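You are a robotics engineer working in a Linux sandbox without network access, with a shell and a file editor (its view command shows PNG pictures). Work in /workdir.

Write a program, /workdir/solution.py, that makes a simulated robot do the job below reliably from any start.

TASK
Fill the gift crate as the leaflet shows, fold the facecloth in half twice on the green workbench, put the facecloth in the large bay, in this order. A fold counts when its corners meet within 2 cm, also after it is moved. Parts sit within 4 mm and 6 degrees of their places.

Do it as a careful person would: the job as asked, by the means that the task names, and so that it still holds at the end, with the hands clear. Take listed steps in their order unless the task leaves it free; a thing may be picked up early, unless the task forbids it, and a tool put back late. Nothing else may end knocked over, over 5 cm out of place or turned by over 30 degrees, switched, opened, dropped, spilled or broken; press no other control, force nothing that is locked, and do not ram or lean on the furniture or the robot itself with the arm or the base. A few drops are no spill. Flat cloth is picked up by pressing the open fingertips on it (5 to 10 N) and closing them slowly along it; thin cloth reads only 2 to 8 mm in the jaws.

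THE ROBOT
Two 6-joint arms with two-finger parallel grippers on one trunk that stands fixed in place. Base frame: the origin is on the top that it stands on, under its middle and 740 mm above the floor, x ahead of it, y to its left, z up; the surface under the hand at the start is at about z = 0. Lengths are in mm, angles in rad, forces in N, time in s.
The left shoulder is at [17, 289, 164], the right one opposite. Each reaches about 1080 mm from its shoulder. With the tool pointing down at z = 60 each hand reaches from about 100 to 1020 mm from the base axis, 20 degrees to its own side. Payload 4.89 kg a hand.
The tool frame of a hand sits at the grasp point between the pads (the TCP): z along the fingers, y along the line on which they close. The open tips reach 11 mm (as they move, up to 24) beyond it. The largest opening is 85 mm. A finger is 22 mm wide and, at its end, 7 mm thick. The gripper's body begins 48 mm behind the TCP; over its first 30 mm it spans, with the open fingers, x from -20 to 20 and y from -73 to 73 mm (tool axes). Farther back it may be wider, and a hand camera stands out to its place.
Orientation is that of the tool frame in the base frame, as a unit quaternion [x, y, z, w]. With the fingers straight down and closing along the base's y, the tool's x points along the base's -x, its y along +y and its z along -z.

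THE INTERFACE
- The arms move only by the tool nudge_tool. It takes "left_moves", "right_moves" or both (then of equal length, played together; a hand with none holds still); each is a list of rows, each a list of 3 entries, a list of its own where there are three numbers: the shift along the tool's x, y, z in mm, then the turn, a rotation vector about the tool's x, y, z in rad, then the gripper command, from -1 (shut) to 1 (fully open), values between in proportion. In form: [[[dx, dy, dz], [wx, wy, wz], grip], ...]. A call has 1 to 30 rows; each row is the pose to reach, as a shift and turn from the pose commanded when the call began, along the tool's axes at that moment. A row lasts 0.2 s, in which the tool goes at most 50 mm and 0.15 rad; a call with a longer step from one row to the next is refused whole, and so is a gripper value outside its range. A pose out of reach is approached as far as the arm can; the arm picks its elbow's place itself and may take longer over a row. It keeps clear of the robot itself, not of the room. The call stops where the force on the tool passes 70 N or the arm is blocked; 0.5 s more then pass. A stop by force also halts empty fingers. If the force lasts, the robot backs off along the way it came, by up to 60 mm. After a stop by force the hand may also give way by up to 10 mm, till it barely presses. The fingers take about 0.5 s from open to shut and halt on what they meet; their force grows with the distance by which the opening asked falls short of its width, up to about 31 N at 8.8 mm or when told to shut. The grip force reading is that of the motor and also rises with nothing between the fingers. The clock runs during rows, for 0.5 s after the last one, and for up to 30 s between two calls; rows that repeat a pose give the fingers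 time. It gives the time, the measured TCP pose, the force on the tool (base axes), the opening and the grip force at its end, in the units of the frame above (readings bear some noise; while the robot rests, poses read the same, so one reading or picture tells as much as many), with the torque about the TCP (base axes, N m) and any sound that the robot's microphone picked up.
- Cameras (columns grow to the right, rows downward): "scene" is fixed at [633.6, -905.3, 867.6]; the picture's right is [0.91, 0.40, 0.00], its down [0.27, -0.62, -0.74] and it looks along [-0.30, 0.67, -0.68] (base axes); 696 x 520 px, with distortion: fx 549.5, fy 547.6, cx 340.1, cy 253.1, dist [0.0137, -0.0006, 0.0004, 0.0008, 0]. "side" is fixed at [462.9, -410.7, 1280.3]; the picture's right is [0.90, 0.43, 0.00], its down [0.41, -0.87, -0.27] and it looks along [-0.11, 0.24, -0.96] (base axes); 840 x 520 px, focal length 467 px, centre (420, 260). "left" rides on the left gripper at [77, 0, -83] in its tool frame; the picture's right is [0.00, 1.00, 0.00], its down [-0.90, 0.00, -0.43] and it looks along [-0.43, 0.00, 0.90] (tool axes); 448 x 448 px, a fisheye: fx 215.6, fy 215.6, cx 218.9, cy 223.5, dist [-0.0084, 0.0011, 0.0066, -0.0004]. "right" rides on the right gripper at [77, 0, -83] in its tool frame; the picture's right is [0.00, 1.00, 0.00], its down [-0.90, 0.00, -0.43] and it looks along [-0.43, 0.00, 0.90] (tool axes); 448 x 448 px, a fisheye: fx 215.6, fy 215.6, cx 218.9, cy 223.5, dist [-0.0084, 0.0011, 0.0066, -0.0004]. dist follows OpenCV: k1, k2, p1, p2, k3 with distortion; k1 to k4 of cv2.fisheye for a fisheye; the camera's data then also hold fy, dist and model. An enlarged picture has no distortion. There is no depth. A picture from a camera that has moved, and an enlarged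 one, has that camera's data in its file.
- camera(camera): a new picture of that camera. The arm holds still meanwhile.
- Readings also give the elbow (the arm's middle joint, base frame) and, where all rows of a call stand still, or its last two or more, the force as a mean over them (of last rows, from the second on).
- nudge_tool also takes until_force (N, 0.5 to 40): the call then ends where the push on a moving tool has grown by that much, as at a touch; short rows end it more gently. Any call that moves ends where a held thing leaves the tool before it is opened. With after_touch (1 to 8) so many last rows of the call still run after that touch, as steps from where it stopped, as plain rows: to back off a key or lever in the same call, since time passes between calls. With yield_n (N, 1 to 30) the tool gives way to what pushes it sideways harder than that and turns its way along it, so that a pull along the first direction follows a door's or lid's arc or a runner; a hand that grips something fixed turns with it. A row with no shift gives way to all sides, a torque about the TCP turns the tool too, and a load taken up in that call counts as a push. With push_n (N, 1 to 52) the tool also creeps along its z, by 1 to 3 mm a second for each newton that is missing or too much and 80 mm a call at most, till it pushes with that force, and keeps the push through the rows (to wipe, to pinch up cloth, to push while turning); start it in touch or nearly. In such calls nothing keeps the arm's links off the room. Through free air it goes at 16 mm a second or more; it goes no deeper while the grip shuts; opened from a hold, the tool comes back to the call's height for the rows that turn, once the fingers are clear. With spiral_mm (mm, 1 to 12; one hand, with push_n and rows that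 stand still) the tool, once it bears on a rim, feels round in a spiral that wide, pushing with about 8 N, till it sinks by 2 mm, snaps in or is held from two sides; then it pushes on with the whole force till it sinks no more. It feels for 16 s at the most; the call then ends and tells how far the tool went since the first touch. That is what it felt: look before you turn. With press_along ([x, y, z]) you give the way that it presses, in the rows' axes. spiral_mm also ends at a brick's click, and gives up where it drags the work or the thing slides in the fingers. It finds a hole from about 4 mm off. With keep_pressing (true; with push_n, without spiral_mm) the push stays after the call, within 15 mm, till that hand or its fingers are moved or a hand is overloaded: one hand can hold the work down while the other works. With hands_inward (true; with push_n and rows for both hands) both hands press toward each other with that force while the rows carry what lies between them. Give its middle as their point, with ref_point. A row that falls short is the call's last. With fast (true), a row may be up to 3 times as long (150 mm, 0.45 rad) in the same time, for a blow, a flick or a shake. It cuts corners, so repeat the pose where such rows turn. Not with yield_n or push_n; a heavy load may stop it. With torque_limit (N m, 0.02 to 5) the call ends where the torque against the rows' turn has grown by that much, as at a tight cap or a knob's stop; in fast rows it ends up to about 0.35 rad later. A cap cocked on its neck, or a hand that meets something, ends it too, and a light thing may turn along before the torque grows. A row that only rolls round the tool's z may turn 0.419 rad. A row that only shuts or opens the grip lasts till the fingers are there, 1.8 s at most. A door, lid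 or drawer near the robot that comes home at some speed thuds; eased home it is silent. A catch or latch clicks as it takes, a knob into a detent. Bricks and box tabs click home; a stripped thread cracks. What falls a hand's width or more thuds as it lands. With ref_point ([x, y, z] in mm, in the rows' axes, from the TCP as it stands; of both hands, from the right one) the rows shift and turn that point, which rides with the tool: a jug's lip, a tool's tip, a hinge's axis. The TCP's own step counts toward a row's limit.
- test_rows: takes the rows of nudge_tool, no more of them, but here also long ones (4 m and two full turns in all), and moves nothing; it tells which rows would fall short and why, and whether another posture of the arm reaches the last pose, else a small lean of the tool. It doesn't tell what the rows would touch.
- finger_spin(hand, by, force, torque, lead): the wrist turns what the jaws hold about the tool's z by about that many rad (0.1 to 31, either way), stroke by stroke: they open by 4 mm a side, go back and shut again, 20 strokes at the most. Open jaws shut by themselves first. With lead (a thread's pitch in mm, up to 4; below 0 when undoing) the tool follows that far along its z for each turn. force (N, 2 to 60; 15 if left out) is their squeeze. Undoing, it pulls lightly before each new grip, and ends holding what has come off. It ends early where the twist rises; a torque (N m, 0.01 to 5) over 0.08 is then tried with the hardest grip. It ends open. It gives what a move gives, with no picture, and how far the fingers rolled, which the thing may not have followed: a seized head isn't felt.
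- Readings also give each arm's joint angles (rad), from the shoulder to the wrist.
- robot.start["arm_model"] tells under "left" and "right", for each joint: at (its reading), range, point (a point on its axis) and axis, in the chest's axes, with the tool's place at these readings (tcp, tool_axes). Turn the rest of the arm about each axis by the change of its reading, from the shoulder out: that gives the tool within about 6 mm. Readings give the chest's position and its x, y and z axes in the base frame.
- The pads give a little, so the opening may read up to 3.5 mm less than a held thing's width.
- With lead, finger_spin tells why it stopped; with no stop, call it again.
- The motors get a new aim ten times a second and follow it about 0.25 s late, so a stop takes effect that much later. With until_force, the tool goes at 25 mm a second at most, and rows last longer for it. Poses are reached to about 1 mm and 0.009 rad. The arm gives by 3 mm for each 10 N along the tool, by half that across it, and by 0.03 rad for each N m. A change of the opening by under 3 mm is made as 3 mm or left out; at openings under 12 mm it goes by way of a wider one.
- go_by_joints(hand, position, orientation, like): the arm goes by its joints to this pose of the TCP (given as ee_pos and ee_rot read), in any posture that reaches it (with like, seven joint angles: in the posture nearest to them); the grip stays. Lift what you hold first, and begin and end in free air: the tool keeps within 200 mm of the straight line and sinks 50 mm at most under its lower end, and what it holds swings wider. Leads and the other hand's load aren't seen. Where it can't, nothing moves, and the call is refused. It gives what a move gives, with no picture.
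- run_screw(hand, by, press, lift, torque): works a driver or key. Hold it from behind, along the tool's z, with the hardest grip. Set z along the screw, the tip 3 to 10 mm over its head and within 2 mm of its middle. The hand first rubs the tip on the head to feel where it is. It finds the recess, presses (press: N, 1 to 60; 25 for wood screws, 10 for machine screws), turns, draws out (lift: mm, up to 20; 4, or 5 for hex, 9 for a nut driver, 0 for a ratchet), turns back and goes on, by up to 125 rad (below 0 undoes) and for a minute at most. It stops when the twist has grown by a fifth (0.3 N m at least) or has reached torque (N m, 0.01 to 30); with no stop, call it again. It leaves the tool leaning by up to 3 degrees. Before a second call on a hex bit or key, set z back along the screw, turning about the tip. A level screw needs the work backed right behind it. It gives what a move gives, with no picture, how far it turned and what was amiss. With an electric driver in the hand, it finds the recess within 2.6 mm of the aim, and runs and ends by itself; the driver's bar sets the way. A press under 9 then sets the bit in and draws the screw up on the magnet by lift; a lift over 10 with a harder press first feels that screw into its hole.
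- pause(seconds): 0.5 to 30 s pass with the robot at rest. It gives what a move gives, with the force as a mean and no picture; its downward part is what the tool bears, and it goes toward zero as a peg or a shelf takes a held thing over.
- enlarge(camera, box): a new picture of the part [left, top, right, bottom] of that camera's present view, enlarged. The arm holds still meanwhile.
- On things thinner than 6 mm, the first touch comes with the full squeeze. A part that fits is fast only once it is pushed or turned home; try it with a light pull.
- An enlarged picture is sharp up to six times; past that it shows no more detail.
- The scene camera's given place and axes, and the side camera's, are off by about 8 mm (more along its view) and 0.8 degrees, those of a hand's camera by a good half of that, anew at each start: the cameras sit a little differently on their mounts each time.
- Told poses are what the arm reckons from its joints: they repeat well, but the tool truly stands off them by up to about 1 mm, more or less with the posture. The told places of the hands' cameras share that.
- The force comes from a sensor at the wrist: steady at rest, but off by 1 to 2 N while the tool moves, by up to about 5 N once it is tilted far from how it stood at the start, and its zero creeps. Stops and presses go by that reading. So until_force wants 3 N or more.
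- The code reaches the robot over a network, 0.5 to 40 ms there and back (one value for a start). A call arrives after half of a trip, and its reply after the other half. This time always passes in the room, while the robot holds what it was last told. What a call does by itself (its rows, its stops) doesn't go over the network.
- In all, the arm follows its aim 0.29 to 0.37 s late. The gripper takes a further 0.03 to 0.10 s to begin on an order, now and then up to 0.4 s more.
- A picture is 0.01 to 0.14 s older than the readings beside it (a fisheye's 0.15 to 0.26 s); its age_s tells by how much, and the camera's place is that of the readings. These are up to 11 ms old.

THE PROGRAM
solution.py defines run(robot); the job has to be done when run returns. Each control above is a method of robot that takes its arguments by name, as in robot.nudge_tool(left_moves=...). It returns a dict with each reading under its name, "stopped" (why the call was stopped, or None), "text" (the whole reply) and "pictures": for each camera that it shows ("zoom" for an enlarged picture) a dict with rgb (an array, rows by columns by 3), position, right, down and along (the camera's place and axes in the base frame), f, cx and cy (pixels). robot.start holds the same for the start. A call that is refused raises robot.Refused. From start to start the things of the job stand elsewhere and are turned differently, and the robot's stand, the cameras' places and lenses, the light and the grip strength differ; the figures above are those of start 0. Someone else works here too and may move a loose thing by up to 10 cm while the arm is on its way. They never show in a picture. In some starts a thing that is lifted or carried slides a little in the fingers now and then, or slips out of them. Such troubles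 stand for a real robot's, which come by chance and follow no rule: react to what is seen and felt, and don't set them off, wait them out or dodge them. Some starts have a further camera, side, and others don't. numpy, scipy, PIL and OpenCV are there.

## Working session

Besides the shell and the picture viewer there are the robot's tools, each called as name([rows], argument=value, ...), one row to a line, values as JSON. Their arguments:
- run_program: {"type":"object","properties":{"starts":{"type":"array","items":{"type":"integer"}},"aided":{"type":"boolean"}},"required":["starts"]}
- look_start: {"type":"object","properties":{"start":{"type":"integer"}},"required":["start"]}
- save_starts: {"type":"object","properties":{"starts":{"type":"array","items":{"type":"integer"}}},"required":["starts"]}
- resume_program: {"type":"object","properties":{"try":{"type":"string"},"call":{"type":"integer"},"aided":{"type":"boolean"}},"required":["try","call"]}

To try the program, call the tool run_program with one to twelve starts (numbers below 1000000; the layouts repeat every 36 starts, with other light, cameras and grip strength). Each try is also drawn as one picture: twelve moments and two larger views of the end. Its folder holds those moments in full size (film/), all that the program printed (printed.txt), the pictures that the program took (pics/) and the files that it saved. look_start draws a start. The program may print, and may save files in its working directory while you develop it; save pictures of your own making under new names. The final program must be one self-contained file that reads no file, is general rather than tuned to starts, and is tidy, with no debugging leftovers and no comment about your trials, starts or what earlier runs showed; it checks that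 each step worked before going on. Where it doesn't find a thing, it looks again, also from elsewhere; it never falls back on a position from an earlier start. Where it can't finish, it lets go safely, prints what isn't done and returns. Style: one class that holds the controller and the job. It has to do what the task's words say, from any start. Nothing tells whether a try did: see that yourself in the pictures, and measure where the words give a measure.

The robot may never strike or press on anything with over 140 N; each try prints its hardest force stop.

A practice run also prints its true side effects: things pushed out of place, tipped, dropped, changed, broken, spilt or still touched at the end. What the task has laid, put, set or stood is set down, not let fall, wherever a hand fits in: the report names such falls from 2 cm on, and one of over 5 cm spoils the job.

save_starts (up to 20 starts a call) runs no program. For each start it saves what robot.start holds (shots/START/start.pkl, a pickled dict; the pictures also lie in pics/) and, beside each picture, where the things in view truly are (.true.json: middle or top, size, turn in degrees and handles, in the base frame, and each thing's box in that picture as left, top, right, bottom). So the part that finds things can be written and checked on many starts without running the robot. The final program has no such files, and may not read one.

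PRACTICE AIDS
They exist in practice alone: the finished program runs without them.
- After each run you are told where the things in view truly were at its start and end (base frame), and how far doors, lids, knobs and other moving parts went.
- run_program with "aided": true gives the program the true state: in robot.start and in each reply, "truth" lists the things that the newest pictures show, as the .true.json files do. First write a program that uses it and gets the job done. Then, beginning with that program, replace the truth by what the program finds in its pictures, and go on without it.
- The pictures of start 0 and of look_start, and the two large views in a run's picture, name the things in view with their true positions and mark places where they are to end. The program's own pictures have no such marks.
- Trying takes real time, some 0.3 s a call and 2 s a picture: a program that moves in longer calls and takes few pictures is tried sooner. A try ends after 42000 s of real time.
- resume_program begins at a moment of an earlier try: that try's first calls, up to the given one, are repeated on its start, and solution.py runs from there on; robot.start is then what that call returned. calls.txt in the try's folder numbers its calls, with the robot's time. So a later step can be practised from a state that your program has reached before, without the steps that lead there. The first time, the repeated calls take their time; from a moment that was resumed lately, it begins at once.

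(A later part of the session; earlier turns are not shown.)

```bash
cd /workdir; sed -n 226,316p parts/40_cloth.py; cat parts/00_head.py
```

```text
        return min(self.bench_room(middle + self.patch(0.0, *half) @ axes.T), (np.abs((others - middle) @ axes)[:, :2] - half).max(axis=1).min())

    def lane_station(self, lane, width, along, height):
        """Both hands across a lane, the right one near its edge."""
        return self.station({"left": width, "right": -0.0}, self.moved_edge(lane, along, PINCH_ASIDE, np.pi / 2), 0.0, height)

    def choose_lane(self):
        """The line on the left of the crate beside which the cloth can lie flat with the most room for both arms."""
        options = []
        for x, angle in itertools.product(np.arange(380.0, 560.0, 20.0), (0.0, -0.2, -0.4, -0.6, -0.8)):
            lanes = [np.array([x, self.things["crate"]["place"][1] + y, angle]) for y in np.arange(130.0, 340.0, 5.0)]
            for lane in [lane for lane in lanes if self.bench_free(lane, CLOTH_SIDE) > 15.0][:7:3]:
                room = min(self.bench_free(lane, CLOTH_SIDE) - 10.0, 25.0)
                for along, height in ((115.0, 0.0), (-115.0, 0.0), (175.0, 280.0), (-175.0, 280.0), (-115.0, 90.0)):
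                    room = min(room, self.station_room(self.lane_station(lane, CLOTH_SIDE - 2 * PINCH_ASIDE, along, height))) if room > -15.0 else room
                options.append((room - np.linalg.norm(lane[:2] - self.base("right")[:2]) / 40.0, lane))
        if not options:
            raise RuntimeError("there is no room on the bench to fold the facecloth")
        return max(options, key=lambda option: option[0])[1]

    def lead(self, stances, step=22.0):
        paths = {hand: [self.pose(hand)] for hand in stances[0]}
        for stance, (hand, path) in itertools.product(stances, paths.items()):
            path.append(self.near(stance[hand], path[-1]))
        if not self.drive({hand: path[1:] for hand, path in paths.items()}, step=step):
            raise RuntimeError(f"the arms were stopped: {self.now['stopped']}")

    def carry(self, stances, step=22.0):
        self.lead(stances, step)
        if any(self.opening(hand) < 1.0 for hand in stances[0]):
            raise RuntimeError("the fingers do not hold the facecloth")

    def moved(self, stance, shift):
        return {hand: self.shifted(pose, shift) for hand, pose in stance.items()}

    def come_over(self, high, gap):
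        for hand in high:
            self.travel(hand, high[hand], gap=gap)

    def touch(self, low):
        """Bring the open fingertips down on the cloth."""
        self.lead([self.moved(low, UP * 30.0)], 30.0)
        for hand, pose in low.items():
            self.move(hand, self.near(self.shifted(pose, -UP * 12.0), self.pose(hand)), step=4.0, until_force=4.0)

    def pinch(self, low, push):
        """Press the open fingertips on the cloth and shut them slowly."""
        self.touch(low)
        self.set_gap(list(low), 0.0, rows=5, push_n=push)

    def work_jaws(self, hands, gap, still, push):
        """Open or shut the fingers slowly while they press on the cloth; the finger on one side stays where it is."""
        moves, first = {hand + "_moves": [] for hand in hands}, dict(self.gap)
        for share, hand in itertools.product(np.arange(-3, 13) / 8, hands):
            self.gap[hand] = first[hand] + (gap - first[hand]) * float(np.clip(share - 0.125, 0.0, 1.0))
            shift = np.sign(self.tool(hand)[1][:, 1] @ still) * (first[hand] - gap) / 2
            moves[hand + "_moves"].append(self.row(hand, (0.0, np.clip(share, 0.0, 1.0) * shift, 0.0)))
        if self.call("nudge_tool", **moves, push_n=push)["stopped"]:
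            self.set_gap(hands, gap, rows=2)

    def rise(self, hands):
        self.lead([{hand: self.shifted(self.pose(hand), UP * rise) for hand in hands} for rise in (30.0, 110.0)], 25.0)

    def stand_by(self):
        """Take the right arm out of the view of the cloth."""
        self.park("right")

    def spread_path(self, width, sense, shorter=0.0):
        """Stations that hang the cloth over one end of the lane, draw it down along that and set the held edge down outward."""
        length = CLOTH_SIDE - PINCH_INSET - PINCH_GAP / 2
        path = ((shorter - 25.0, length + 50.0), (shorter - 20.0, length + 8.0), (0.42 * length + shorter / 2, 0.8 * length), (0.75 * length, 0.52 * length),
                (length - 12.0, 55.0), (length + 2.0, 30.0), (length - 12.0, 15.0), (length + 13.0, 0.0))
        return [self.lane_station(self.lane, width, sense * (along - CLOTH_SIDE / 2 - 12.0), height) for along, height in path]

    def spread_plans(self, outline):
        """Plans to lift the cloth by what seems an edge and to hang it over the lane, from where it can be drawn down."""
        wide = CLOTH_SIDE - 2 * PINCH_ASIDE
        for first, second in self.neighbours(outline)[:5]:
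            places = (self.pinch_place(first, 1), self.pinch_place(second, -1))
            width, sense = np.linalg.norm(places[0][0] - places[1][0]), int(np.copysign(1, (places[1][0] - places[0][0]) @ self.heading(self.lane[2] + np.pi / 2)))
            grips = dict(zip(HANDS[::-sense], places))
            start = [{hand: (grips[hand][0] + UP * height, grips[hand][1], np.zeros(2)) for hand in HANDS} for height in (0.0, 90.0)]
            for along, shorter in ((0.0, 0.0), (70.0, 50.0)) if self.plan_lead(start) else ():
                hanging = [self.lane_station(self.lane, apart, along, wide + 30.0) for apart in (width, wide)]
                stances = self.plan_lead(start + hanging + self.spread_path(wide, sense, shorter))
                if stances:
                    yield {"stances": stances, "sense": sense, "along": along, "width": width}
                    break

    def spread(self, outline):
        """Lift the cloth by what seems an edge, pull that straight, draw the cloth down in the lane and smooth the pinched pleats out."""
"""Fill the gift crate, fold the facecloth in half twice and lay it in the large bay.

A pose is [x, y, z, lean_x, lean_y, yaw]: the tool points straight down, is turned by yaw
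about the vertical and then leant by the level rotation vector (lean_x, lean_y).
Lengths are in mm, angles in rad, forces in N.
"""
import itertools

import cv2
import numpy as np
from scipy import ndimage
from scipy.optimize import least_squares
from scipy.spatial.distance import cdist
from scipy.spatial.transform import Rotation

HANDS = ("left", "right")
UP = np.array([0.0, 0.0, 1.0])
TOOL_DOWN = np.diag([-1.0, 1.0, -1.0])
FULL_GAP = 85.0

MOUNT_SLACK = (5.0, 5.0, 8.0, 0.01, 0.01, 0.01)
SLACK_FREE = (30.0, 30.0, 10.0, 0.2, 0.2, 0.4)
SLACK_NEAR = (5.0, 5.0, 3.0, 0.05, 0.05, 0.1)
SLACK_FIXED = (0.3, 0.3, 0.3, 0.003, 0.003, 0.003)
SLACK_LEVEL = (30.0, 30.0, 0.01, 1e-4, 1e-4, 0.3)
SLACK_RESTING = (10.0, 10.0, 0.2, 0.002, 0.002, 0.2)
SLACK_COARSE = (30.0, 30.0, 5.0, 0.01, 0.01, 0.3)

NAMES = {"long": "long divider", "short": "short divider", "pink": "pink bottle", "teal": "teal flask",
         "orange": "orange bottle", "purple": "purple jar", "blue": "blue bottle"}

# Hue, its spread and the least saturation.
COLOURS = {"wood": (42.0, 12.5, 0.25), "brown": (20.0, 10.0, 0.28), "orange": (24.0, 9.0, 0.58),
           "bench": (132.0, 34.0, 0.08), "teal": (177.0, 11.0, 0.45), "blue": (218.0, 16.0, 0.4),
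           "purple": (272.0, 20.0, 0.3), "pink": (342.0, 20.0, 0.18), "white": (0.0, 180.0, 0.0)}

BOARD_TOP = 8.0
CRATE_HALF = (126.0, 129.0, 20.0)
CRATE_FLOOR, SLOT_TOP, CRATE_RIM = 5.0, 36.5, 40.0
DIVIDERS = {"long": (122.5, 2.0, 18.0), "short": (22.5, 2.0, 18.0)}
# Radius, heights of shoulder and neck, radius of the cap, whole height.
BOTTLES = {"pink": (19.2, 52.0, 62.0, 10.1, 84.0), "teal": (20.0, 71.0, 79.0, 12.0, 96.0),
           "orange": (19.8, 59.5, 67.0, 16.7, 86.0), "purple": (20.5, 39.0, 41.5, 20.3, 56.0),
           "blue": (19.5, 52.0, 61.0, 13.8, 78.0)}
# The leaflet's steps: each part with its place in the crate, x towards the large bay, and its turn.
STEPS = ([("long", -72.0, 0.0, np.pi / 2)] + [("short", -97.0, y, 0.0) for y in (-75.0, -25.0, 25.0, 75.0)]
         + [(kind, -97.0, 50.0 * bay - 100.0, 0.0) for bay, kind in enumerate(("pink", "teal", "orange", "purple", "blue"))])
LEAFLET_HALF = 210.0
LEAFLET_FACE = ((96.0, 2.0), (-45.0, 265.0))
CLOTH_SIDE = 300.0
# A pinch: the opening it starts with, and how far it lies from the side and from the held edge of the cloth.
PINCH_GAP, PINCH_ASIDE, PINCH_INSET = 50.0, 24.0, 46.0
P = dict(gap1=64.0, aim1=0.0, tilt1=0.4, shift=22.0, aside2=24.0, aside3=22.0, reach2=36.0, flap2=30.0, gap2=50.0, push2=7.0, tilt2=0.25, reach3=62.0, tilt3=0.26, gap3=78.0, push3=16.0)


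class Job:
    """The controller of both arms and the job that they do."""

    def __init__(self, robot):
        self.robot = robot
        self.start = robot.start
        self.now = dict(robot.start)
        self.gap = {hand: FULL_GAP for hand in HANDS}
        self.mount = {hand: np.zeros(6) for hand in HANDS}
        self.lens = {hand: self.lens_in_tool(hand) for hand in HANDS}
        self.gain = {hand: np.ones(3) for hand in HANDS}
        self.held = {hand: None for hand in HANDS}
        self.things = {}
        self.bench = np.zeros((0, 2), np.float32)
        self.cloth = None
        self.lane = None
        self.seated = []
        self.tried = []
        self.obstacles = {"mast": self.rings([(z, 36.0) for z in np.arange(0.0, 1000.0, 40.0)])[::3]}
```

```bash
cd /workdir; cat parts/10_motion.py
```

```text
    # ------------------------------------------------------------------ geometry

    @staticmethod
    def turn(vector):
        return Rotation.from_rotvec(vector).as_matrix()

    @staticmethod
    def unit(vector):
        vector = np.asarray(vector, float)
        return vector / max(np.linalg.norm(vector), 1e-9)

    @staticmethod
    def heading(angle):
        return np.array([np.cos(angle), np.sin(angle), 0.0])

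    @staticmethod
    def bearing(vector):
        return float(np.arctan2(vector[1], vector[0]))

    @staticmethod
    def wrap(angle, near=0.0, period=2 * np.pi):
        return near + (angle - near + period / 2) % period - period / 2

    @staticmethod
    def at(point, z=None, yaw=0.0, lean=(0.0, 0.0)):
        """A pose at this point, or over it at the height z."""
        return np.array([point[0], point[1], point[2] if z is None else z, lean[0], lean[1], yaw], float)

    @staticmethod
    def shifted(pose, shift):
        return np.asarray(pose, float) + np.r_[shift, 0.0, 0.0, 0.0]

    def near(self, pose, other):
        """The same pose with its yaw changed by whole turns to that of another."""
        return self.at(pose, None, self.wrap(pose[5], other[5]), pose[3:5])

    def lean_to(self, way, angle):
        """The lean that swings the fingertips towards a level direction."""
        return (np.cross(self.unit([way[0], way[1], 0.0]), UP) * angle)[:2]

    def axes(self, pose):
        return self.turn([pose[3], pose[4], 0.0]) @ self.turn([0.0, 0.0, pose[5]]) @ TOOL_DOWN

    def pose_of(self, hand, point, axes):
        """The pose with these tool axes, its yaw in the range that the wrist has there."""
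        swing = np.cross(-UP, axes[:, 2])
        lean = self.unit(swing) * np.arctan2(np.linalg.norm(swing), -axes[2, 2])
        yaw = self.bearing((self.turn(-lean) @ axes @ TOOL_DOWN)[:, 0])
        return self.unwound(hand, self.at(point, None, yaw, lean))

    # ------------------------------------------------------------------ the arms' shape

    @staticmethod
    def other(hand):
        return HANDS[1 - HANDS.index(hand)]

    @staticmethod
    def base(hand):
        return np.array([60.0, 420.0 if hand == "left" else -420.0, 164.0])

    def outward(self, hand, point):
        """The heading of the arm that holds its tool upright at this point."""
        way = np.asarray(point[:2]) - self.base(hand)[:2]
        aside = np.arcsin(134.0 / max(np.linalg.norm(way), 134.0))
        return self.bearing(way) + (aside if hand == "left" else -aside)

    def twist(self, hand, pose):
        """How far the wrist is rolled from the middle of its range, in the sense of the yaw."""
        axes = self.axes(pose)
        cross = np.cross(axes[:, 2], np.cross(UP, self.heading(self.outward(hand, pose[:3] - 242.0 * axes[:, 2]))))
        return -np.arctan2(cross @ axes[:, 1], -cross @ axes[:, 0])

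    def unwound(self, hand, pose):
        """The same pose with its yaw changed by whole turns into the range of the wrist."""
        twist = self.twist(hand, pose)
        return self.at(pose, None, self.wrap(pose[5] - twist, self.outward(hand, pose)) + twist, pose[3:5])

    def posture(self, hand, pose):
        """Joint angles and link capsules of the elbow-up arm at a pose; None if out of reach."""
        side = 1.0 if hand == "right" else -1.0
        axes, base = self.axes(pose), self.base(hand)
        wrist = pose[:3] - 242.0 * axes[:, 2]
        if np.linalg.norm((wrist - base)[:2]) < 150.0:
            return None
        heading = self.outward(hand, wrist)
        ahead = self.heading(heading)
        inward = side * np.cross(UP, ahead)
        cross = side * np.cross(axes[:, 2], inward)
        if np.linalg.norm(cross) < 0.25:
            return None
        cross = self.unit(cross)
        knuckle = wrist - 100.0 * cross
        forearm_end = knuckle - 127.0 * inward
        out, rise = (forearm_end - base) @ ahead, forearm_end[2] - base[2]
        span = np.hypot(out, rise)
        if not 170.0 < span < 795.0:
            return None
        shoulder_lean = np.arctan2(out, rise) - np.arccos((425.0**2 + span**2 - 392.0**2) / (850.0 * span))
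        elbow_bend = np.pi - np.arccos((425.0**2 + 392.0**2 - span**2) / (850.0 * 392.0))
        pitch = shoulder_lean + elbow_bend - np.arctan2(cross @ ahead, cross[2]) + np.pi / 2
        bend = np.arccos(np.clip(axes[:, 2] @ inward, -1.0, 1.0))
        roll = side * np.arctan2(cross @ axes[:, 1], -cross @ axes[:, 0])
        joints = np.array([side * heading, shoulder_lean, 0.0, elbow_bend, pitch, bend, roll])
        limits = np.array(self.start["arm_model"][hand]["range"])
        if np.any((joints < limits[:, 0] + 0.03)[[0, 1, 3, 4, 5, 6]] | (joints > limits[:, 1] - 0.03)[[0, 1, 3, 4, 5, 6]]):
            return None
        shoulder = base + 138.0 * inward
        elbow = shoulder + 425.0 * (np.sin(shoulder_lean) * ahead + np.cos(shoulder_lean) * UP)
        camera = pose[:3] + axes @ [80.0, 0.0, -98.0]
        links = [(shoulder, elbow, 59.0), (shoulder + 20.0 * inward, base, 62.0), (elbow + 9.0 * inward, elbow - 111.0 * inward, 57.0),
                 (elbow - 131.0 * inward, forearm_end, 41.0), (forearm_end - 20.0 * inward, knuckle + 5.0 * inward, 43.0),
                 (knuckle - 10.0 * cross, wrist + 10.0 * cross, 43.0), (wrist - 20.0 * axes[:, 2], pose[:3] - 115.0 * axes[:, 2], 42.0),
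                 (camera, pose[:3] - 125.0 * axes[:, 2], 26.0)]
        return {"joints": joints, "links": links}

    @staticmethod
    def tip_reach(gap):
        """How far the fingertips stand beyond the TCP."""
        return float(np.interp(gap, [0, 20, 43, 60, 75, 85], [24.0, 24.0, 22.0, 19.0, 15.0, 11.0]))

    def hand_boxes(self, gap):
        """The gripper as boxes (middle, half size) in the tool frame."""
        tip, half = self.tip_reach(gap), gap / 2
        boxes = [((0.0, 0.0, -70.0), (20.0, 62.0 + 0.13 * gap, 22.0))]
        for side in (-1.0, 1.0):
            boxes.append(((0.0, side * (half + 3.75), tip - 19.0), (11.0, 3.75, 19.0)))
            boxes.append(((0.0, side * (half + 10.0), tip - 38.0), (14.0, 10.0, 10.0)))
            boxes.append(((0.0, side * (half + 17.0), tip - 58.0), (19.0, 20.0, 10.0)))
        return boxes

    @staticmethod
    def link_distance(points, a, b):
        along = np.clip((points - a) @ (b - a) / ((b - a) @ (b - a)), 0.0, 1.0)
        return np.linalg.norm(points - a - along[:, None] * (b - a), axis=1)

    def arm_spheres(self, hand, pose, gap, fingers=True):
        """An arm with its gripper as spheres: rows of middle and radius."""
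        posture = self.posture(hand, pose)
        links = [(a, b, radius + (0.0 if number else 15.0)) for number, (a, b, radius) in enumerate(posture["links"] if posture else [])]
        spheres = [np.c_[np.linspace(a, b, 2 + int(np.linalg.norm(b - a) / 30)), np.full(2 + int(np.linalg.norm(b - a) / 30), radius)]
                   for a, b, radius in links]
        for y, z, radius in ((gap / 2, 10.0, 14.0), (gap / 2 + 8.0, -20.0, 18.0), (gap / 4 + 28.0, -55.0, 26.0), (20.0, -90.0, 34.0))[0 if fingers else 2:]:
            spheres.append(np.c_[pose[:3] + np.array([[0.0, y, z], [0.0, -y, z]]) @ self.axes(pose).T, [radius] * 2])
        return np.concatenate(spheres)

    @staticmethod
    def spheres_apart(first, second):
        return float((cdist(first[:, :3], second[:, :3]) - first[:, 3:] - second[:, 3]).min())

    def arms_apart(self, poses, gap=FULL_GAP, fingers=True):
        return self.spheres_apart(*(self.arm_spheres(hand, poses[hand], gap, fingers) for hand in HANDS))

    def clearance(self, hand, pose, gap=FULL_GAP, ignore=(), load=True, only_arm=False, spare=0.0):
        """The least distance of arm, gripper and load from the known things and the bench top; the arm may keep some to spare."""
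        posture = self.posture(hand, pose)
        if posture is None:
            return -1000.0
        axes = self.axes(pose)
        least = min(min(a[2], b[2]) - radius for a, b, radius in posture["links"])
        clouds = [cloud for name, cloud in self.obstacles.items() if name not in ignore]
        points = np.concatenate(clouds) if clouds else np.full((1, 3), 1e4)
        for number, (a, b, radius) in enumerate(posture["links"]):
            nearest = self.link_distance(points[points[:, 2] > min(a[2], b[2]) - radius - 100.0], a, b).min(initial=1e4)
            least = min(least, nearest - radius - (spare if number > 2 else 0.0))
        if only_arm:
            return float(least)
        local = (points[np.linalg.norm(points - pose[:3], axis=1) < 260.0] - pose[:3]) @ axes
        boxes = self.hand_boxes(gap)
        if load and self.held[hand]:
            corners = self.corners(self.held[hand])
            boxes.append(((corners.max(axis=0) + corners.min(axis=0)) / 2, np.ptp(corners, axis=0) / 2))
        for middle, half in boxes:
            beyond = np.abs(local - middle) - half
            apart = np.linalg.norm(np.maximum(beyond, 0.0), axis=1) + np.minimum(beyond.max(axis=1), 0.0)
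            least = min(least, apart.min(initial=1e4))
            if middle[2] < -25.0:
                least = min(least, pose[2] + axes[2] @ middle - np.abs(axes[2]) @ half)
        return float(least)

    def way_clearance(self, hand, path, gap, floor=-np.inf):
        """The least clearance along a path, from the things and from the other arm; it ends early under the floor."""
        other, least = self.other(hand), np.inf
        spheres = self.arm_spheres(other, self.pose(other), self.gap[other])
        for a, b in zip(path, path[1:]):
            for pose in np.linspace(a, b, 2 + int(np.linalg.norm((b - a) * [1, 1, 1, 200, 200, 100]) / 30))[1:]:
                apart = self.spheres_apart(self.arm_spheres(hand, pose, gap), spheres)
                least = min(least, self.clearance(hand, pose, gap), apart - 18.0)
                if least <= floor:
                    return least
        return least

    def ways(self, hand, here, goal):
        """Paths from one pose to another: up, across and down at first, then by ever other detours."""
        top = max(here[2], goal[2])
        for pull, rise in sorted(itertools.product((0.0, 70.0, 140.0, -80.0), (0.0, 30.0, 70.0, 130.0, 210.0, 300.0)),
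                                 key=lambda way: abs(way[0]) + way[1]):
            ends = [self.at(pose, min(top + rise, max(top, 480.0)), pose[5], pose[3:5]) for pose in (here, goal)]
            middle = (ends[0] + ends[1]) / 2
            middle = self.shifted(middle, pull * self.unit((self.base(hand) - middle[:3]) * [1, 1, 0]))
            if min(here[2], goal[2]) > 230.0 and not pull and not rise:
                yield [here, goal]
            yield [here, ends[0], middle, ends[1], goal]
        chance = np.random.default_rng(0)
        for spread in np.linspace(60.0, 220.0, 250):
            vias = [self.shifted(pose, chance.uniform(-spread, spread, 3) + 60.0 * UP) for pose in (here, goal)]
            yield [here, *(self.at(via, max(via[2], 160.0), via[5], via[3:5]) for via in vias), goal]

    def plan_way(self, hand, goal, gap):
        """The first of the ways that keeps clear, or else the clearest, and its clearance."""
        here, best = self.pose(hand), (-np.inf, [goal])
        wanted = min(28.0, self.clearance(hand, here, gap), self.way_clearance(hand, [goal, goal], gap)) - 4.0
        for number, path in enumerate(self.ways(hand, here, goal)):
            least = self.way_clearance(hand, path, gap, best[0] + 1.0)
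            if least > best[0] + 1.0:
                best = (least, [pose for before, pose in zip(path, path[1:]) if np.abs(pose - before).max() > 1e-6] or [goal])
            if best[0] >= wanted or (number >= 24 and best[0] > 12.0):
                break
        return best

    # ------------------------------------------------------------------ moving

    def call(self, name, **arguments):
        reply = getattr(self.robot, name)(**arguments)
        self.now.update(reply)
        return reply

    def tool(self, hand):
        """The measured place and axes of a tool."""
        return np.array(self.now[hand + "_ee_pos"], float), Rotation.from_quat(self.now[hand + "_ee_rot"]).as_matrix()

    def pose(self, hand):
        return self.pose_of(hand, *self.tool(hand))

    def opening(self, hand):
        return self.now[hand + "_finger_gap"]

    def row(self, hand, shift=(0.0, 0.0, 0.0), turn=(0.0, 0.0, 0.0)):
        return [[float(v) for v in shift], [float(v) for v in turn], float(2.0 * self.gap[hand] / FULL_GAP - 1.0)]

    def drive(self, paths, step=46.0, **options):
        """Lead one or both hands through equally many poses. True if they got to the end."""
        paths = {hand: [np.asarray(pose, float) for pose in path] for hand, path in paths.items()}
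        last = {hand: self.pose(hand) for hand in paths}
        for _ in range(40):
            last = {hand: self.near(self.pose(hand), last[hand]) for hand in paths}
            origin = {hand: self.tool(hand) for hand in paths}
            rows = {hand: [] for hand in paths}
            first = next(iter(paths))
            while paths[first] and len(rows[first]) < 30:
                ways = {hand: path[0] - last[hand] for hand, path in paths.items()}
                count = max(1, int(np.ceil(max(max(np.linalg.norm(way[:3]) / step,
                                                   (np.linalg.norm(way[3:5]) + abs(way[5])) / min(0.135, step / 110))
                                               for way in ways.values()))))
                for hand, (place, axes) in origin.items():
                    last[hand] = last[hand] + ways[hand] / count
                    turn = Rotation.from_matrix(axes.T @ self.axes(last[hand])).as_rotvec()
                    rows[hand].append(self.row(hand, axes.T @ (last[hand][:3] - place), turn))
                    if count == 1:
                        paths[hand].pop(0)
                if max(np.linalg.norm(made[-1][1]) for made in rows.values()) > 2.3:
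                    break
            if self.call("nudge_tool", **{hand + "_moves": made for hand, made in rows.items()}, **options)["stopped"]:
                return False
            if any(np.linalg.norm(self.tool(hand)[0] - last[hand][:3]) > 16.0 for hand in paths):
                self.now["stopped"] = "it cannot get there"
                return False
            if not paths[first]:
                return True
        return False

    def move(self, hand, *path, gap=None, **options):
        if gap is not None:
            self.gap[hand] = float(gap)
        return self.drive({hand: path}, **options)

    def set_gap(self, hands, gap, rows=1, **options):
        """Open or shut one or both grippers where they stand; more rows make it slower."""
        moves = {}
        for hand in [hands] if isinstance(hands, str) else hands:
            moves[hand + "_moves"] = []
            for between in np.linspace(self.gap[hand], gap, rows + 1)[1:]:
                self.gap[hand] = float(between)
                moves[hand + "_moves"].append(self.row(hand))
        return self.call("nudge_tool", **moves, **options)

    def go(self, hand, *path, **options):
        if not self.move(hand, *path, **options):
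            raise RuntimeError(f"the {hand} arm was stopped: {self.now['stopped']}")

    def go_exactly(self, hand, goal, **options):
        for _ in range(3):
            self.go(hand, goal, **options)
            if np.abs((self.pose(hand) - goal) * [1, 1, 0.5, 60, 60, 120]).max() < 0.15:
                break

    def travel(self, hand, goal, gap=None):
        """Go to a pose by a way that keeps clear of everything known; an empty other hand makes room."""
        goal = self.unwound(hand, goal)
        widest = max(self.gap[hand], gap or 0.0)
        least, path = self.plan_way(hand, goal, widest)
        if least < 10.0 and not self.held[self.other(hand)] and not self.parked(self.other(hand)) and not self.parked(hand, goal):
            self.park(self.other(hand))
            least, path = self.plan_way(hand, goal, widest)
        if least < -4.0:
            raise RuntimeError(f"no clear way for the {hand} arm")
        self.go(hand, *path, gap=gap, step=36.0 if self.held[hand] else 46.0)

    def home(self, hand):
        """A pose out of the way: as far to the arm's own side as the things there allow."""
        side = 1.0 if hand == "left" else -1.0
        poses = [self.at(self.base(hand) + 430.0 * self.heading(-side * angle), 420.0) for angle in (-0.1, 0.1, 0.3, 0.5, 0.7)]
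        return max(poses, key=lambda pose: min(self.clearance(hand, pose, only_arm=True), 35.0))

    def parked(self, hand, pose=None):
        return np.linalg.norm((self.pose(hand) if pose is None else pose)[:3] - self.home(hand)[:3]) < 30.0

    def park(self, hand):
        if not self.parked(hand):
            self.travel(hand, self.home(hand))

    def right_arms(self):
        """Bring an arm that stands in another posture into the one with the elbow up."""
        for hand in HANDS:
            posture = self.posture(hand, self.pose(hand))
            if posture is None or np.abs(posture["joints"] - self.now[hand + "_joint angles"]).max() > 0.4:
                self.call("go_by_joints", hand=hand, position=self.home(hand)[:3].tolist(), orientation=[0, 1, 0, 0],
                          like=self.posture(hand, self.home(hand))["joints"].tolist())
```

```bash
cd /workdir; grep -n "def " exp/40_cloth_035.txt; cat exp/debug.py; cat exp/c18.py; cat tools/k.sh
```

```text
4:    def find_cloth(self):
14:    def cloth_outline(self, view, level):
30:    def see_cloth(self, half=230.0, level=4.0):
43:    def tip(self, outline, index):
56:    def inner_angles(outline):
63:    def cloth_tips(self, outline):
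69:    def neighbours(self, outline):
86:    def rectangle(outline):
95:    def pinch_place(self, tip, sense):
101:    def pinch_pose(self, hand, place, along, lean, flip=0):
105:    def leans(self, hand, place, along):
114:    def stance(self, places, flips):
126:    def stances(self, stations, flips):
141:    def edge(self, corners):
145:    def by_edge(self, edge, along=0.0, ahead=0.0, height=0.0):
148:    def moved_edge(self, edge, along=0.0, ahead=0.0, turn=0.0):
151:    def blend(self, first, second, share):
154:    def station(self, offsets, edge, ahead, height, tilt=0.0):
159:    def plan_lead(self, stations):
165:    def station_room(self, places):
174:    def lines(self, depth, margin, stations):
192:    def lane_station(self, lane, width, along, height):
196:    def spread_path(self, lane, width):
202:    def choose_places(self):
219:    def lead(self, stances, step=22.0):
226:    def carry(self, stances, step=22.0):
231:    def moved(self, stance, shift):
234:    def come_over(self, high, gap):
238:    def touch(self, low):
244:    def pinch(self, low):
249:    def work_jaws(self, hands, gap, still, push):
259:    def rise(self, hands):
262:    def stand_by(self):
266:    def spread(self, outline):
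291:    def corner_near(self, view, guess, outward, level=4.0):
301:    def see_ends(self, hands, corners, level=4.0):
309:    def home_in(self, stance, corners, level=4.0):
319:    def scoop(self, low, high, corners, gap, push, level):
328:    def lay_down(self, stances, way, gap=34.0):
334:    def plan_first_fold(self, corners):
342:    def first_fold(self, corners, stances):
365:    def plan_second_fold(self, corners):
379:    def second_fold(self, corners, stances):
386:    def put_away(self, corners):


import pickle, builtins, traceback, time, functools
_f = open('log.txt', 'w') if __name__ != 'solution' else None
def fmt(x):
    if isinstance(x, (np.ndarray, float, np.floating)): return np.round(x, 2).tolist()
    if isinstance(x, dict) and 'place' in x and 'kind' in x:
        return '%s@%s z%s yaw%.1f sup%.2f' % (x['kind'], np.round(x['place'], 1).tolist(), np.round(x['axes'][:, 2], 3).tolist(), np.degrees(np.arctan2(x['axes'][1, 0], x['axes'][0, 0])), x['support'])
    if isinstance(x, (list, tuple)) and len(x) < 8: return [fmt(y) for y in x]
    if isinstance(x, (str, int, bool, type(None), np.bool_)): return x
    return '..'
def log(*a): builtins.print(*[fmt(x) for x in a], file=_f, flush=True)
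def print(*a): log('PRINT', *[str(x) for x in a])
class Dbg(Job):
    def __init__(s, robot):
        s.n = 0; s.calls = 0; s.truth = robot.start.get('truth'); s.tag = ''; s.depth = 0; s.stack = []
        super().__init__(robot)
        pickle.dump(robot.start, open('start.pkl', 'wb'))
    @classmethod
    def resume(cls, robot):
        import base64, zlib
        _, STATE, par = min(STATES, key=lambda v: abs(v[0] - robot.start['time_s'])); P.update(par); log('PARAM', str(par))
        s = cls.__new__(cls); s.__dict__.update(pickle.loads(zlib.decompress(base64.b64decode(STATE))))
        s.robot = robot; s.n = 0; s.truth = robot.start.get('truth'); s.tag = ''; s.depth = 0; s.stack = []
        s.now.update(robot.start)
        return s
    def call(s, name, **a):
        r = super().call(name, **a); s.calls += 1
        if r.get('truth'): s.truth = r['truth']
        if r['stopped']: log('  ' * s.depth, 'STOP', s.calls, r['stopped'][r['stopped'].find(':') + 1:][:50], *[x for h in HANDS if h + '_moves' in a for x in (s.pose(h), r[h + '_force'])])
        for l in r['text'].split('\n'):
            if 'reach' in l and name == 'nudge_tool': log('SHORT', s.calls, l[:260], s.pose('left'), s.pose('right'))
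            if 'sound' in l or 'hear' in l or 'thud' in l: log('SOUND', s.calls, l)
        return r
    def th(s, name):
        T = (s.truth['things'] if isinstance(s.truth, dict) else s.truth) or []
        return [t for t in T if name in t['name']]
    def look(s, hand, points=None, margin=0.0):
        v = super().look(hand, points, margin); s.n += 1
        v['id'] = s.n
        pickle.dump(dict(v, truth=s.truth, mount=dict(s.mount), gain=dict(s.gain), call=s.calls, tag=s.tag or '/'.join(s.stack), things=dict(s.things), held={h: s.held[h] and dict(s.held[h]) for h in HANDS}, seated=list(s.seated), now={k: x for k, x in s.now.items() if k not in ('pictures', 'truth')}), open('v%03d.pkl' % s.n, 'wb'))
        return v
    def note(s, name, thing):
        if thing and not (s.stack and s.stack[-1] in ('make_room', 'slide_leaflet')):
            T = sorted(s.th(thing['kind']), key=lambda t: np.linalg.norm(np.array(t['centre']) - thing['place']))[:1]
            log('  ' * s.depth, 'note v%d' % s.n, name, thing, *['TRUE %s yaw %s tilt %s' % (t['centre'], t.get('yaw'), t.get('tilt')) for t in T])
        super().note(name, thing)
    def note_carried(s, hand, thing):
        T = sorted(s.th(thing['kind']), key=lambda t: np.linalg.norm(np.array(t['centre']) - thing['place']))[:1]
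        log('  ' * s.depth, 'carried v%d' % s.n, thing, 'moved', thing['place'] - s.carried(hand)['place'], 'gap', s.opening(hand), *['TRUE %s yaw %s tilt %s' % (t['centre'], t.get('yaw'), t.get('tilt')) for t in T])
        super().note_carried(hand, thing)
    def set_gap(s, hands, gap, rows=1, **o):
        r = super().set_gap(hands, gap, rows, **o)
        if gap > 0 and getattr(s, 'snaps', 0) and rows > 2: s.snap('open')
        if gap == 0: log('  ' * s.depth, 'shut', *[x for h in ([hands] if isinstance(hands, str) else hands) for x in (s.pose(h), s.opening(h), r[h + '_force'])])
        return r
    def show(s, h, *a): log(s.calls, s.now['time_s'], *a, h, s.pose(h), s.now[h + '_force'], s.opening(h), s.now[h + '_grip_force'])
    def save(s):
        pickle.dump({k: ({a: x for a, x in v.items() if a not in ('pictures', 'truth')} if k == 'now' else v) for k, v in s.__dict__.items() if k not in ('robot', 'start', 'n', 'calls', 'truth', 'tag', 'depth', 'stack')}, open('state%03d.pkl' % s.calls, 'wb'))
def traced(name):
    f = getattr(Job, name)
    def g(s, *a, **k):
        log('  ' * s.depth + '>', name, 'call', s.calls, 't', s.now['time_s'], *a, *([s.pose(a[0]), s.now[a[0] + '_torque']] if name in ('lower', 'rub') else [])); s.depth += 1; s.stack.append(name)
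        if s.depth == 1: s.save()
        try:
            r = f(s, *a, **k)
            if r is not None: log('  ' * s.depth + '=', r)
            return r
        finally: s.depth -= 1; s.stack.pop()
    setattr(Dbg, name, g)
for _n in 'overview calibrate measure_leaflet survey make_room slide_leaflet fill pick take hand_over seat lower rub withdraw in_place find_crate_again'.split():
    if hasattr(Job, _n): traced(_n)

class Cl(Dbg):
    k = 0
    def snap(s, tag, half=230):
        if not s.snaps: return
        c = np.mean([s.tool(h)[0] for h in HANDS if h == 'left' or not s.parked(h)], axis=0); c[2] = max(c[2] - 110, 20); half = s.half
        v = s.as_view(s.scene, 'scene'); p = s.project(v, c); r = half * v['f'][0] / np.linalg.norm(c - v['place'])
        box = [int(max(p[0] - r, 0)), int(max(p[1] - r, 0)), int(min(p[0] + r, 695)), int(min(p[1] + r, 519))]
        r = s.call('enlarge', camera='scene', box=box); s.k += 1
        cv2.imwrite('snap%02d_%s.jpg' % (s.k, tag), np.asarray(r['pictures']['zoom']['rgb'])[:, :, ::-1]); s.cl('snap ' + tag)
    def cl(s, tag):
        for t in s.th('facecloth'): log('CLOTH', tag, 'v%d' % s.n, 'call', s.calls, 't', s.now['time_s'], str(np.array(t['own_corners']).astype(int).tolist()).replace(' ', ''), t['lies_open'], t['top_z'])
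        for t in s.th('leaflet'):
            if getattr(s, 'leaf', t['centre']) != t['centre']: log('LEAFLET MOVED', s.leaf, t['centre'])
            s.leaf = t['centre']
    def lead(s, stances, step=22.0):
        super().lead(stances, step); log('  lead', s.calls, *[x for h in stances[0] for x in (s.pose(h), s.now[h + '_force'], s.opening(h))])
        if s.gap['left'] < 30: s.snap('lead')
    def pinch(s, low, *a):
        super().pinch(low, *a); s.snap('pinch')
    def work_jaws(s, hands, *a):
        super().work_jaws(hands, *a); log('  jaws', s.calls, *[x for h in hands for x in (s.pose(h), s.now[h + '_force'], s.opening(h))]); s.snap('jaws')
    def see_cloth(s, *a, **k):
        o = super().see_cloth(*a, **k); s.cl('see'); s.quad(o); s.save(); return o
    def report(s, *a): log('REPORT', *a); s.cl('report')
    snaps = False; half = 230
    def quad(s, o):
        Q, fill = s.rectangle(o); s.area = cv2.contourArea(o[:, :2].astype(np.float32)) / 9e4; s.filled = fill
        log('RECT', Q[:, :2].round(), np.linalg.norm(Q - np.roll(Q, -1, 0), axis=1), fill, s.area); return Q
    def begin(s, robot):
        s.scene = dict(robot.start['pictures']['scene'], rgb=np.zeros((2, 2, 3), np.uint8))
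        s.prepare(); s.seated = list(STEPS); s.note('crate', s.things['crate']); s.park('right'); s.lane = s.choose_lane(); log('LANE', s.lane, s.lane)
    def spread(s, o): log('STAGE spread'); s.snaps = False; super().spread(o)
    def tug(s, o, w): log('STAGE tug'); s.snaps = True; s.half = 260; super().tug(o, w); s.snaps = False
    def first_fold(s, Q, plans):
        log('STAGE fold1'); s.snaps = s.film > 1; s.half = 190
        s.line = super().first_fold(Q, plans); log('STAGE strip'); s.snaps = False; return s.line
    def second_fold(s, Q):
        log('STAGE fold2'); s.snaps = s.film; s.half = 130
        s.line = super().second_fold(Q); log('STAGE packet'); s.snaps = False; return s.line
    def put_away(s, Q):
        s.half = 130; log('STAGE away'); s.snaps = s.film; super().put_away(Q); log('STAGE bay'); log('LINE', s.bearing(-s.things['crate']['axes'][:, 0])); s.snaps = False
    def begin_lead(s, plans, gap):
        r = super().begin_lead(plans, gap)
        if 'line' in r: log('LINE', r['line'][2]); log('LEAN', *[np.linalg.norm(q[3:5]) for q in r['stances'][0].values()])
        return r
    def in_reach(s, st):
        r = super().in_reach(st)
        if not r: log('PRINT out of reach')
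        return r
    def let_cloth_go(s):
        import sys; log('PRINT', str(sys.exc_info()[1])); super().let_cloth_go()
    def stand_by(s):
        if s.now['time_s'] > s.until: raise TimeoutError('time')
        super().stand_by()
    until = 1e9; film = False
    def side_views(s, c, hem, tail, tag):
        for a, h, r in ((0.0, 110, 150), (0.5, 110, 150), (-0.5, 110, 150), (1.3, 130, 130), (0.8, 200, 20)):
            eyes = [c + (np.cos(a + b) * hem + np.sin(a + b) * tail) * r + UP * (h + u) for u in (0, 40) for b in (0, .15, -.15)]
            v = s.look_from('left', eyes, s.patch(c + UP * 12, 35, 35), 10.0)
            if v: log('SIDE', tag, s.n, v[0]['place'] - c)

class Ex(Cl):
    def snap(s, tag):
        if s.snaps:
            super().snap(tag); h = 'left'; p, A = s.tool(h)
            if s.half < 150: v = Job.look(s, h, [p + 10 * A[:, 2], p + 70 * A[:, 2]], 45.0); cv2.imwrite('hand%02d_%s.jpg' % (s.k, tag), v['rgb'][:, :, ::-1])
def run(robot):
    s = Ex.resume(robot); s.film = 1
    try:
        s.stand_by(); o = s.see_cloth(); cy = s.things['crate']['place'][1]
        if s.area > 0.8:
            Q = s.facing(o, s.heading(s.lane[2] + np.pi / 2))
            lines = (s.moved_edge(np.array([x, cy + y, h]), 0, -75) for h in (2.7, 3.0, 2.4) for x in (450, 480, 420) for y in (320, 350, 290))
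            s.first_fold(Q, (p for l in lines if s.bench_free(l, 150) > 14 and any(s.second_folds(s.ahead_of(l, 310, 143))) for p in s.first_folds(Q, l)))
            s.stand_by(); o = s.see_cloth(level=8.0)
        else: log('LINE', s.line[2]); log('STAGE strip'); s.cl('see')
        if not P.get('stop'):
            s.second_fold(s.facing(o, -s.heading(s.line[2] + np.pi / 2))); s.snaps = True; s.snap('end'); s.cl('see')
    except Exception: log(traceback.format_exc())
    log('END', s.calls, s.now['time_s'])
#!/bin/bash
# terse log of a run
grep -v "^ *STOP.*as was a\|CLOTH report\|^REPORT ends\|^  lead\|^LINE\|^PARAM {}" /workdir/runs/$1*/log.txt -h | sed 's/CLOTH snap//; s/v[0-9]* call \([0-9]*\) t [0-9.]*/c\1/; s/, /,/g' | awk '{if(($1=="jaws"||$1=="shut") && $3!~/^\[\[/){print "   ",$1,$(NF-3),$(NF-2),$(NF-1),$NF; next}; print}' | cut -c1-${2:-200}
```

```bash
cd /workdir; sed -n 174,218p exp/40_cloth_035.txt; sed -n 301,385p exp/40_cloth_035.txt; grep -n "def first_fold" -A26 runs/031_start12/solution.py | sed -n 1,30p; grep -n "def plan_first_fold" -A12 runs/031_start12/solution.py
```

```text
    def lines(self, depth, margin, stations):
        """Lines on the left of the crate beside which cloth of this depth lies free, the handiest for these stations first."""
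        others = np.r_[self.obstacles["crate"][::3], self.obstacles["leaflet"][:29], self.rings([(0.0, 110.0)]) + self.base("left")]
        half, options = np.array([CLOTH_SIDE / 2, depth / 2]), []
        for x, angle in itertools.product(np.arange(380.0, 560.0, 20.0), (0.0, -0.2, -0.4, -0.6, -0.8)):
            axes, free = self.turn(UP * angle), []
            for y in np.arange(130.0, 340.0, 5.0):
                line = np.array([x, self.things["crate"]["place"][1] + y, angle])
                middle = self.by_edge(line, 0.0, depth / 2)
                room = min(self.bench_room(middle + self.patch(0.0, *half) @ axes.T), (np.abs((others - middle) @ axes)[:, :2] - half).max(axis=1).min())
                free += [(room, line)] * bool(room > margin)
            for room, line in free[:7:3]:
                room = min(room - 10.0, 25.0)
                for places in stations(line):
                    room = min(room, self.station_room(places)) if room > -15.0 else room
                options.append((room - np.linalg.norm(line[:2] - self.base("right")[:2]) / 40.0, line))
        return [line for _, line in sorted(options, key=lambda option: -option[0])]

    def lane_station(self, lane, width, along, height):
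        """Both hands across the lane, the right one near its edge."""
        return self.station({"left": width, "right": -0.0}, self.moved_edge(lane, along, PINCH_ASIDE, np.pi / 2), 0.0, height)

    def spread_path(self, lane, width):
        """Stations that hang the cloth over the near end of the lane and draw it down along that."""
        length = CLOTH_SIDE - PINCH_INSET - PINCH_GAP / 2
        path = ((-CLOTH_SIDE / 2 - 25.0, length + 50.0), (-CLOTH_SIDE / 2 - 20.0, length - 5.0), (50.0, 30.0), (length - CLOTH_SIDE / 2, 10.0))
        return [self.lane_station(lane, width, along, height) for along, height in path]

    def choose_places(self):
        """Choose the lane in which the cloth is spread and the line along which it is folded."""
        width, half = CLOTH_SIDE - 2 * PINCH_ASIDE, CLOTH_SIDE / 2
        lanes = self.lines(CLOTH_SIDE, 10.0, lambda line: self.spread_path(line, width)[::-1] + [
            self.lane_station(line, width, FOLD_INSET - half - 10.0, height) for height in (0.0, 90.0)])
        strips = self.lines(half, 24.0, lambda line: [self.station({"left": 50.0, "right": -50.0}, self.moved_edge(line, along, half / 2, np.pi / 2), 0.0, height, tilt)
                                                      for along, height, tilt in ((half - 30.0, 0.0, 0.12), (20.0 - half, 22.0, 0.0))])
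        if not lanes or not strips:
            raise RuntimeError("there is no room on the bench to fold the facecloth")
        self.lane = lanes[0]
        hem = [self.by_edge(self.lane, -half, ahead) for ahead in (CLOTH_SIDE, 0.0)]
        for off, line in itertools.product(((-8.0, 18.0), (5.0,)), strips[:10]):
            self.strip, corners = line, np.array([self.by_edge(line, *corner) for corner in ((half, 0.0), (half, half), (-half, half), (-half, 0.0))])
            if all(self.plan_second_fold(corners + ahead * self.heading(line[2] + np.pi / 2)) for ahead in off) and self.plan_first_fold(hem):
                return
        self.strip = strips[0]

    def see_ends(self, hands, corners, level=4.0):
        """The ends of an edge of the cloth, each as the nearest of these hands sees it near a guess."""
        edge, ends = self.edge(corners), []
        for corner, sign in zip(corners, (-1.0, 1.0)):
            hand = min(hands, key=lambda hand: np.linalg.norm((self.pose(hand)[:3] - corner)[:2]))
            ends.append(self.corner_near(self.look(hand, corner, 60.0), corner, self.by_edge(edge, sign, -1.0) - self.by_edge(edge), level))
        return ends

    def home_in(self, stance, corners, level=4.0):
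        """A stance at an edge, set right by where the hands over it see its ends."""
        ends = self.see_ends(stance, corners[:2], level)
        self.report("ends", corners[:2], ends)
        errors = [np.zeros(3) if end is None else end - corner for end, corner in zip(ends, corners)]
        if all(end is None for end in ends) or np.linalg.norm(errors, axis=1).max() > 20.0:
            raise RuntimeError("the facecloth does not lie as it did")
        nearest = {hand: cdist([pose[:3]], corners[:2]).argmin() for hand, pose in stance.items()}
        return {hand: self.shifted(pose, errors[nearest[hand]] * (len(stance) > 1)) for hand, pose in stance.items()}

    def scoop(self, low, high, corners, gap, push, level):
        """Take an edge by its faces: the inner fingertip holds the cloth down while the outer one turns the edge up against it."""
        forward = self.heading(self.edge(corners)[2] + np.pi / 2)
        low, high = [{hand: self.shifted(pose, -self.axes(pose)[:, 1] * np.copysign(gap / 2, self.axes(pose)[:, 1] @ forward))
                      for hand, pose in stance.items()} for stance in (low, high)]
        self.come_over(high, gap)
        self.touch(self.home_in(low, corners, level))
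        self.work_jaws(list(low), 0.0, forward, push)

    def lay_down(self, stances, way, gap=34.0):
        """Set a held edge down, open the fingers and draw them off in the way that the edge is to fall."""
        self.carry(stances, 12.0)
        self.set_gap(list(stances[0]), gap, rows=3)
        self.lead([{hand: self.shifted(self.pose(hand), out * way + rise * UP) for hand in stances[0]} for out, rise in ((22.0, 14.0), (26.0, 90.0))], 16.0)

    def plan_first_fold(self, corners):
        """Stances that take the cloth by the edge between two corners and hang it over the line for folding."""
        start, hem, hanging = self.edge(corners), self.strip, CLOTH_SIDE - FOLD_INSET - PINCH_GAP / 2 + 5.0
        taken, taut = ({"left": -half, "right": half} for half in (np.linalg.norm(corners[1] - corners[0]) / 2 - PINCH_ASIDE, CLOTH_SIDE / 2 - PINCH_ASIDE - 2.0))
        path = [(start, FOLD_INSET, 0.0), (start, FOLD_INSET, 90.0), (self.blend(start, hem, 0.33), 20.0, 170.0), (self.blend(start, hem, 0.67), 0.0, 245.0)]
        down = [(-15.0, hanging + 55.0), (-20.0, hanging + 6.0), (80.0, hanging - 38.0), (125.0, hanging - 90.0), (130.0, 92.0), (FOLD_INSET + 22.0, 0.0)]
        return self.plan_lead([self.station(taken, *stop) for stop in path] + [self.station(taut, hem, *stop) for stop in down])

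    def first_fold(self, corners, stances):
        """Lift the cloth by an edge, lay its far half down, bring the edge back over that and smooth the pinched pleats out."""
        self.come_over(stances[1], PINCH_GAP)
        self.pinch(self.home_in(stances[0], corners))
        self.carry(stances[1:2])
        self.carry(stances[2:5])
        self.carry(stances[5:9], 16.0)
        planned = np.array([self.by_edge(self.strip, along) for along in (-CLOTH_SIDE / 2, CLOTH_SIDE / 2)])
        ends = self.see_ends(HANDS, planned)
        self.report("hem", planned, ends)
        if any(end is None for end in ends):
            ends = planned
        hem, length = self.edge(ends), np.linalg.norm(ends[1] - ends[0])
        spare = min(length + P["over"] - P["inset"] - CLOTH_SIDE + 4.0, 0.0)
        shifts = {"left": -(P["over"] + P["inset"] + spare) / 2, "right": -(P["over"] + P["inset"] - spare) / 2}
        swing, ahead = self.wrap(hem[2] - self.strip[2]), self.heading(hem[2] + np.pi / 2)
        last = {hand: self.at(self.by_edge(hem, shifts[hand], P["short1"]) + self.turn(UP * swing) @ (pose[:3] - self.by_edge(self.strip)), None, pose[5] + swing, pose[3:5])
                for hand, pose in stances[-1].items()}
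        self.carry([self.moved(last, way * ahead + height * UP) for way, height in ((22.0, 72.0), (-15.0, 54.0), (-16.0, 36.0), (-6.0, 26.0), (0.0, 15.0))], 12.0)
        self.work_jaws(HANDS, PINCH_GAP + 2.0, ahead, P["push1"])
        self.rise(HANDS)
        self.cloth = self.by_edge(hem, 0.0, CLOTH_SIDE / 4)

    def plan_second_fold(self, corners):
        """Stances that take the strip by the end between its first two corners and lead that in an arc onto the other end."""
        start, end, width = self.edge(corners), self.edge(corners[:1:-1]), np.linalg.norm(corners[1] - corners[0])
        end = self.moved_edge(end, (width - np.linalg.norm(corners[2] - corners[3])) / 2)
        length, reach, flap = np.linalg.norm(end[:2] - start[:2]), P["reach2"], P["flap2"]
        for tilt in (P["tilt2"], 0.12):
            path = [(start, reach, 0.0, tilt), (start, reach, 70.0, tilt), (start, reach + 20.0, 45.0, tilt)]
            path += [(self.blend(start, end, ahead / length), 0.0, height) for ahead, height in ((95.0, 88.0), (155.0, 106.0), (215.0, 90.0))]
            path += [(end, -flap - 20.0, 58.0), (end, -flap, 24.0)]
            stances = self.plan_lead([self.station({"left": width / 2 - FOLD_ASIDE, "right": FOLD_ASIDE - width / 2}, *stop) for stop in path])
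            if stances:
                return stances
        return None

    def second_fold(self, corners, stances):
        self.scoop(*stances[:2], corners, P["gap2"], P["push2"], 8.0)
        self.carry(stances[2:4], 16.0)
        self.carry(stances[4:7], 16.0)
        self.lay_down(stances[7:], self.unit(corners[3] - corners[0]))
        self.cloth = (3.0 * (corners[2] + corners[3]) + corners[0] + corners[1]) / 8

1756:    def first_fold(self, corners, stances):
1757-        """Lift the cloth by an edge, lay its far half down and bring the edge back over that."""
1758-        self.scoop(*stances[:2], corners, 40.0)
1759-        self.carry(stances[1:2])
1760-        self.carry(stances[2:5])
1761-        self.carry(stances[5:10], 16.0)
1762-        planned = np.array([self.by_edge(self.strip, along) for along in (-CLOTH_SIDE / 2, CLOTH_SIDE / 2)])
1763-        ends = self.see_ends(HANDS, planned)
1764-        self.report("hem", planned, ends)
1765-        if any(end is None for end in ends):
1766-            ends = planned
1767-        hem, length = self.edge(ends), np.linalg.norm(ends[1] - ends[0])
1768-        spare = np.clip(length + P["over"] - P["inset"] - CLOTH_SIDE + 4.0, -12.0, 2.0)
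1769-        shifts = {"left": -(P["over"] + P["inset"] + spare) / 2, "right": -(P["over"] + P["inset"] - spare) / 2}
1770-        swing = self.wrap(hem[2] - self.strip[2])
1771-        self.lay_down([{hand: self.at(self.by_edge(hem, shifts[hand]) + self.turn(UP * swing) @ (pose[:3] - self.by_edge(self.strip)), None, pose[5] + swing, pose[3:5])
1772-                        for hand, pose in stance.items()} for stance in stances[10:]], self.heading(hem[2] - np.pi / 2))
1773-        self.cloth = self.by_edge(hem, 0.0, CLOTH_SIDE / 4)
1774-
1775-    def plan_second_fold(self, corners):
1776-        """Stances that take the strip by the end between its first two corners and lead that in an arc onto the other end."""
1777-        start, end, width = self.edge(corners), self.edge(corners[:1:-1]), np.linalg.norm(corners[1] - corners[0])
1778-        end = self.moved_edge(end, (width - np.linalg.norm(corners[2] - corners[3])) / 2)
1779-        length, reach, flap = np.linalg.norm(end[:2] - start[:2]), P["reach2"], P["flap2"]
1780-        for tilt in (P["tilt2"], 0.12):
1781-            path = [(start, reach, 0.0, tilt), (start, reach, 70.0, tilt), (start, reach + 20.0, 45.0, tilt)]
1782-            path += [(self.blend(start, end, ahead / length), 0.0, height) for ahead, height in ((95.0, 88.0), (155.0, 106.0), (215.0, 90.0))]
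1745:    def plan_first_fold(self, corners):
1746-        """Stances that take the cloth by the edge between two corners and hang it over the line for folding."""
1747-        start, hem, hanging = self.edge(corners), self.strip, CLOTH_SIDE - P["reach1"]
1748-        sense = 1.0 if np.cos(start[2] - hem[2] + np.pi / 4) > 0.0 else -1.0
1749-        start[2] += np.pi * (sense < 0.0)
1750-        taken, taut = ({"left": -half, "right": half} for half in (np.linalg.norm(corners[1] - corners[0]) / 2 - FOLD_ASIDE, CLOTH_SIDE / 2 - FOLD_ASIDE - 2.0))
1751-        path = [(start, sense * P["reach1"], 0.0), (start, sense * P["reach1"], 90.0), (self.blend(start, hem, 0.33), 10.0, 190.0), (self.blend(start, hem, 0.67), 0.0, 280.0)]
1752-        down = [(-15.0, hanging + 55.0), (-20.0, hanging + 6.0), (80.0, hanging - 38.0), (130.0, hanging - 95.0), (135.0, hanging - 145.0), (100.0, 88.0),
1753-                (P["flap1"] + 25.0, 53.0, 0.15), (P["flap1"], 13.0, 0.3)]
1754-        return self.plan_lead([self.station(taken, *stop) for stop in path] + [self.station(taut, hem, *stop) for stop in down])
1755-
1756-    def first_fold(self, corners, stances):
1757-        """Lift the cloth by an edge, lay its far half down and bring the edge back over that."""
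```

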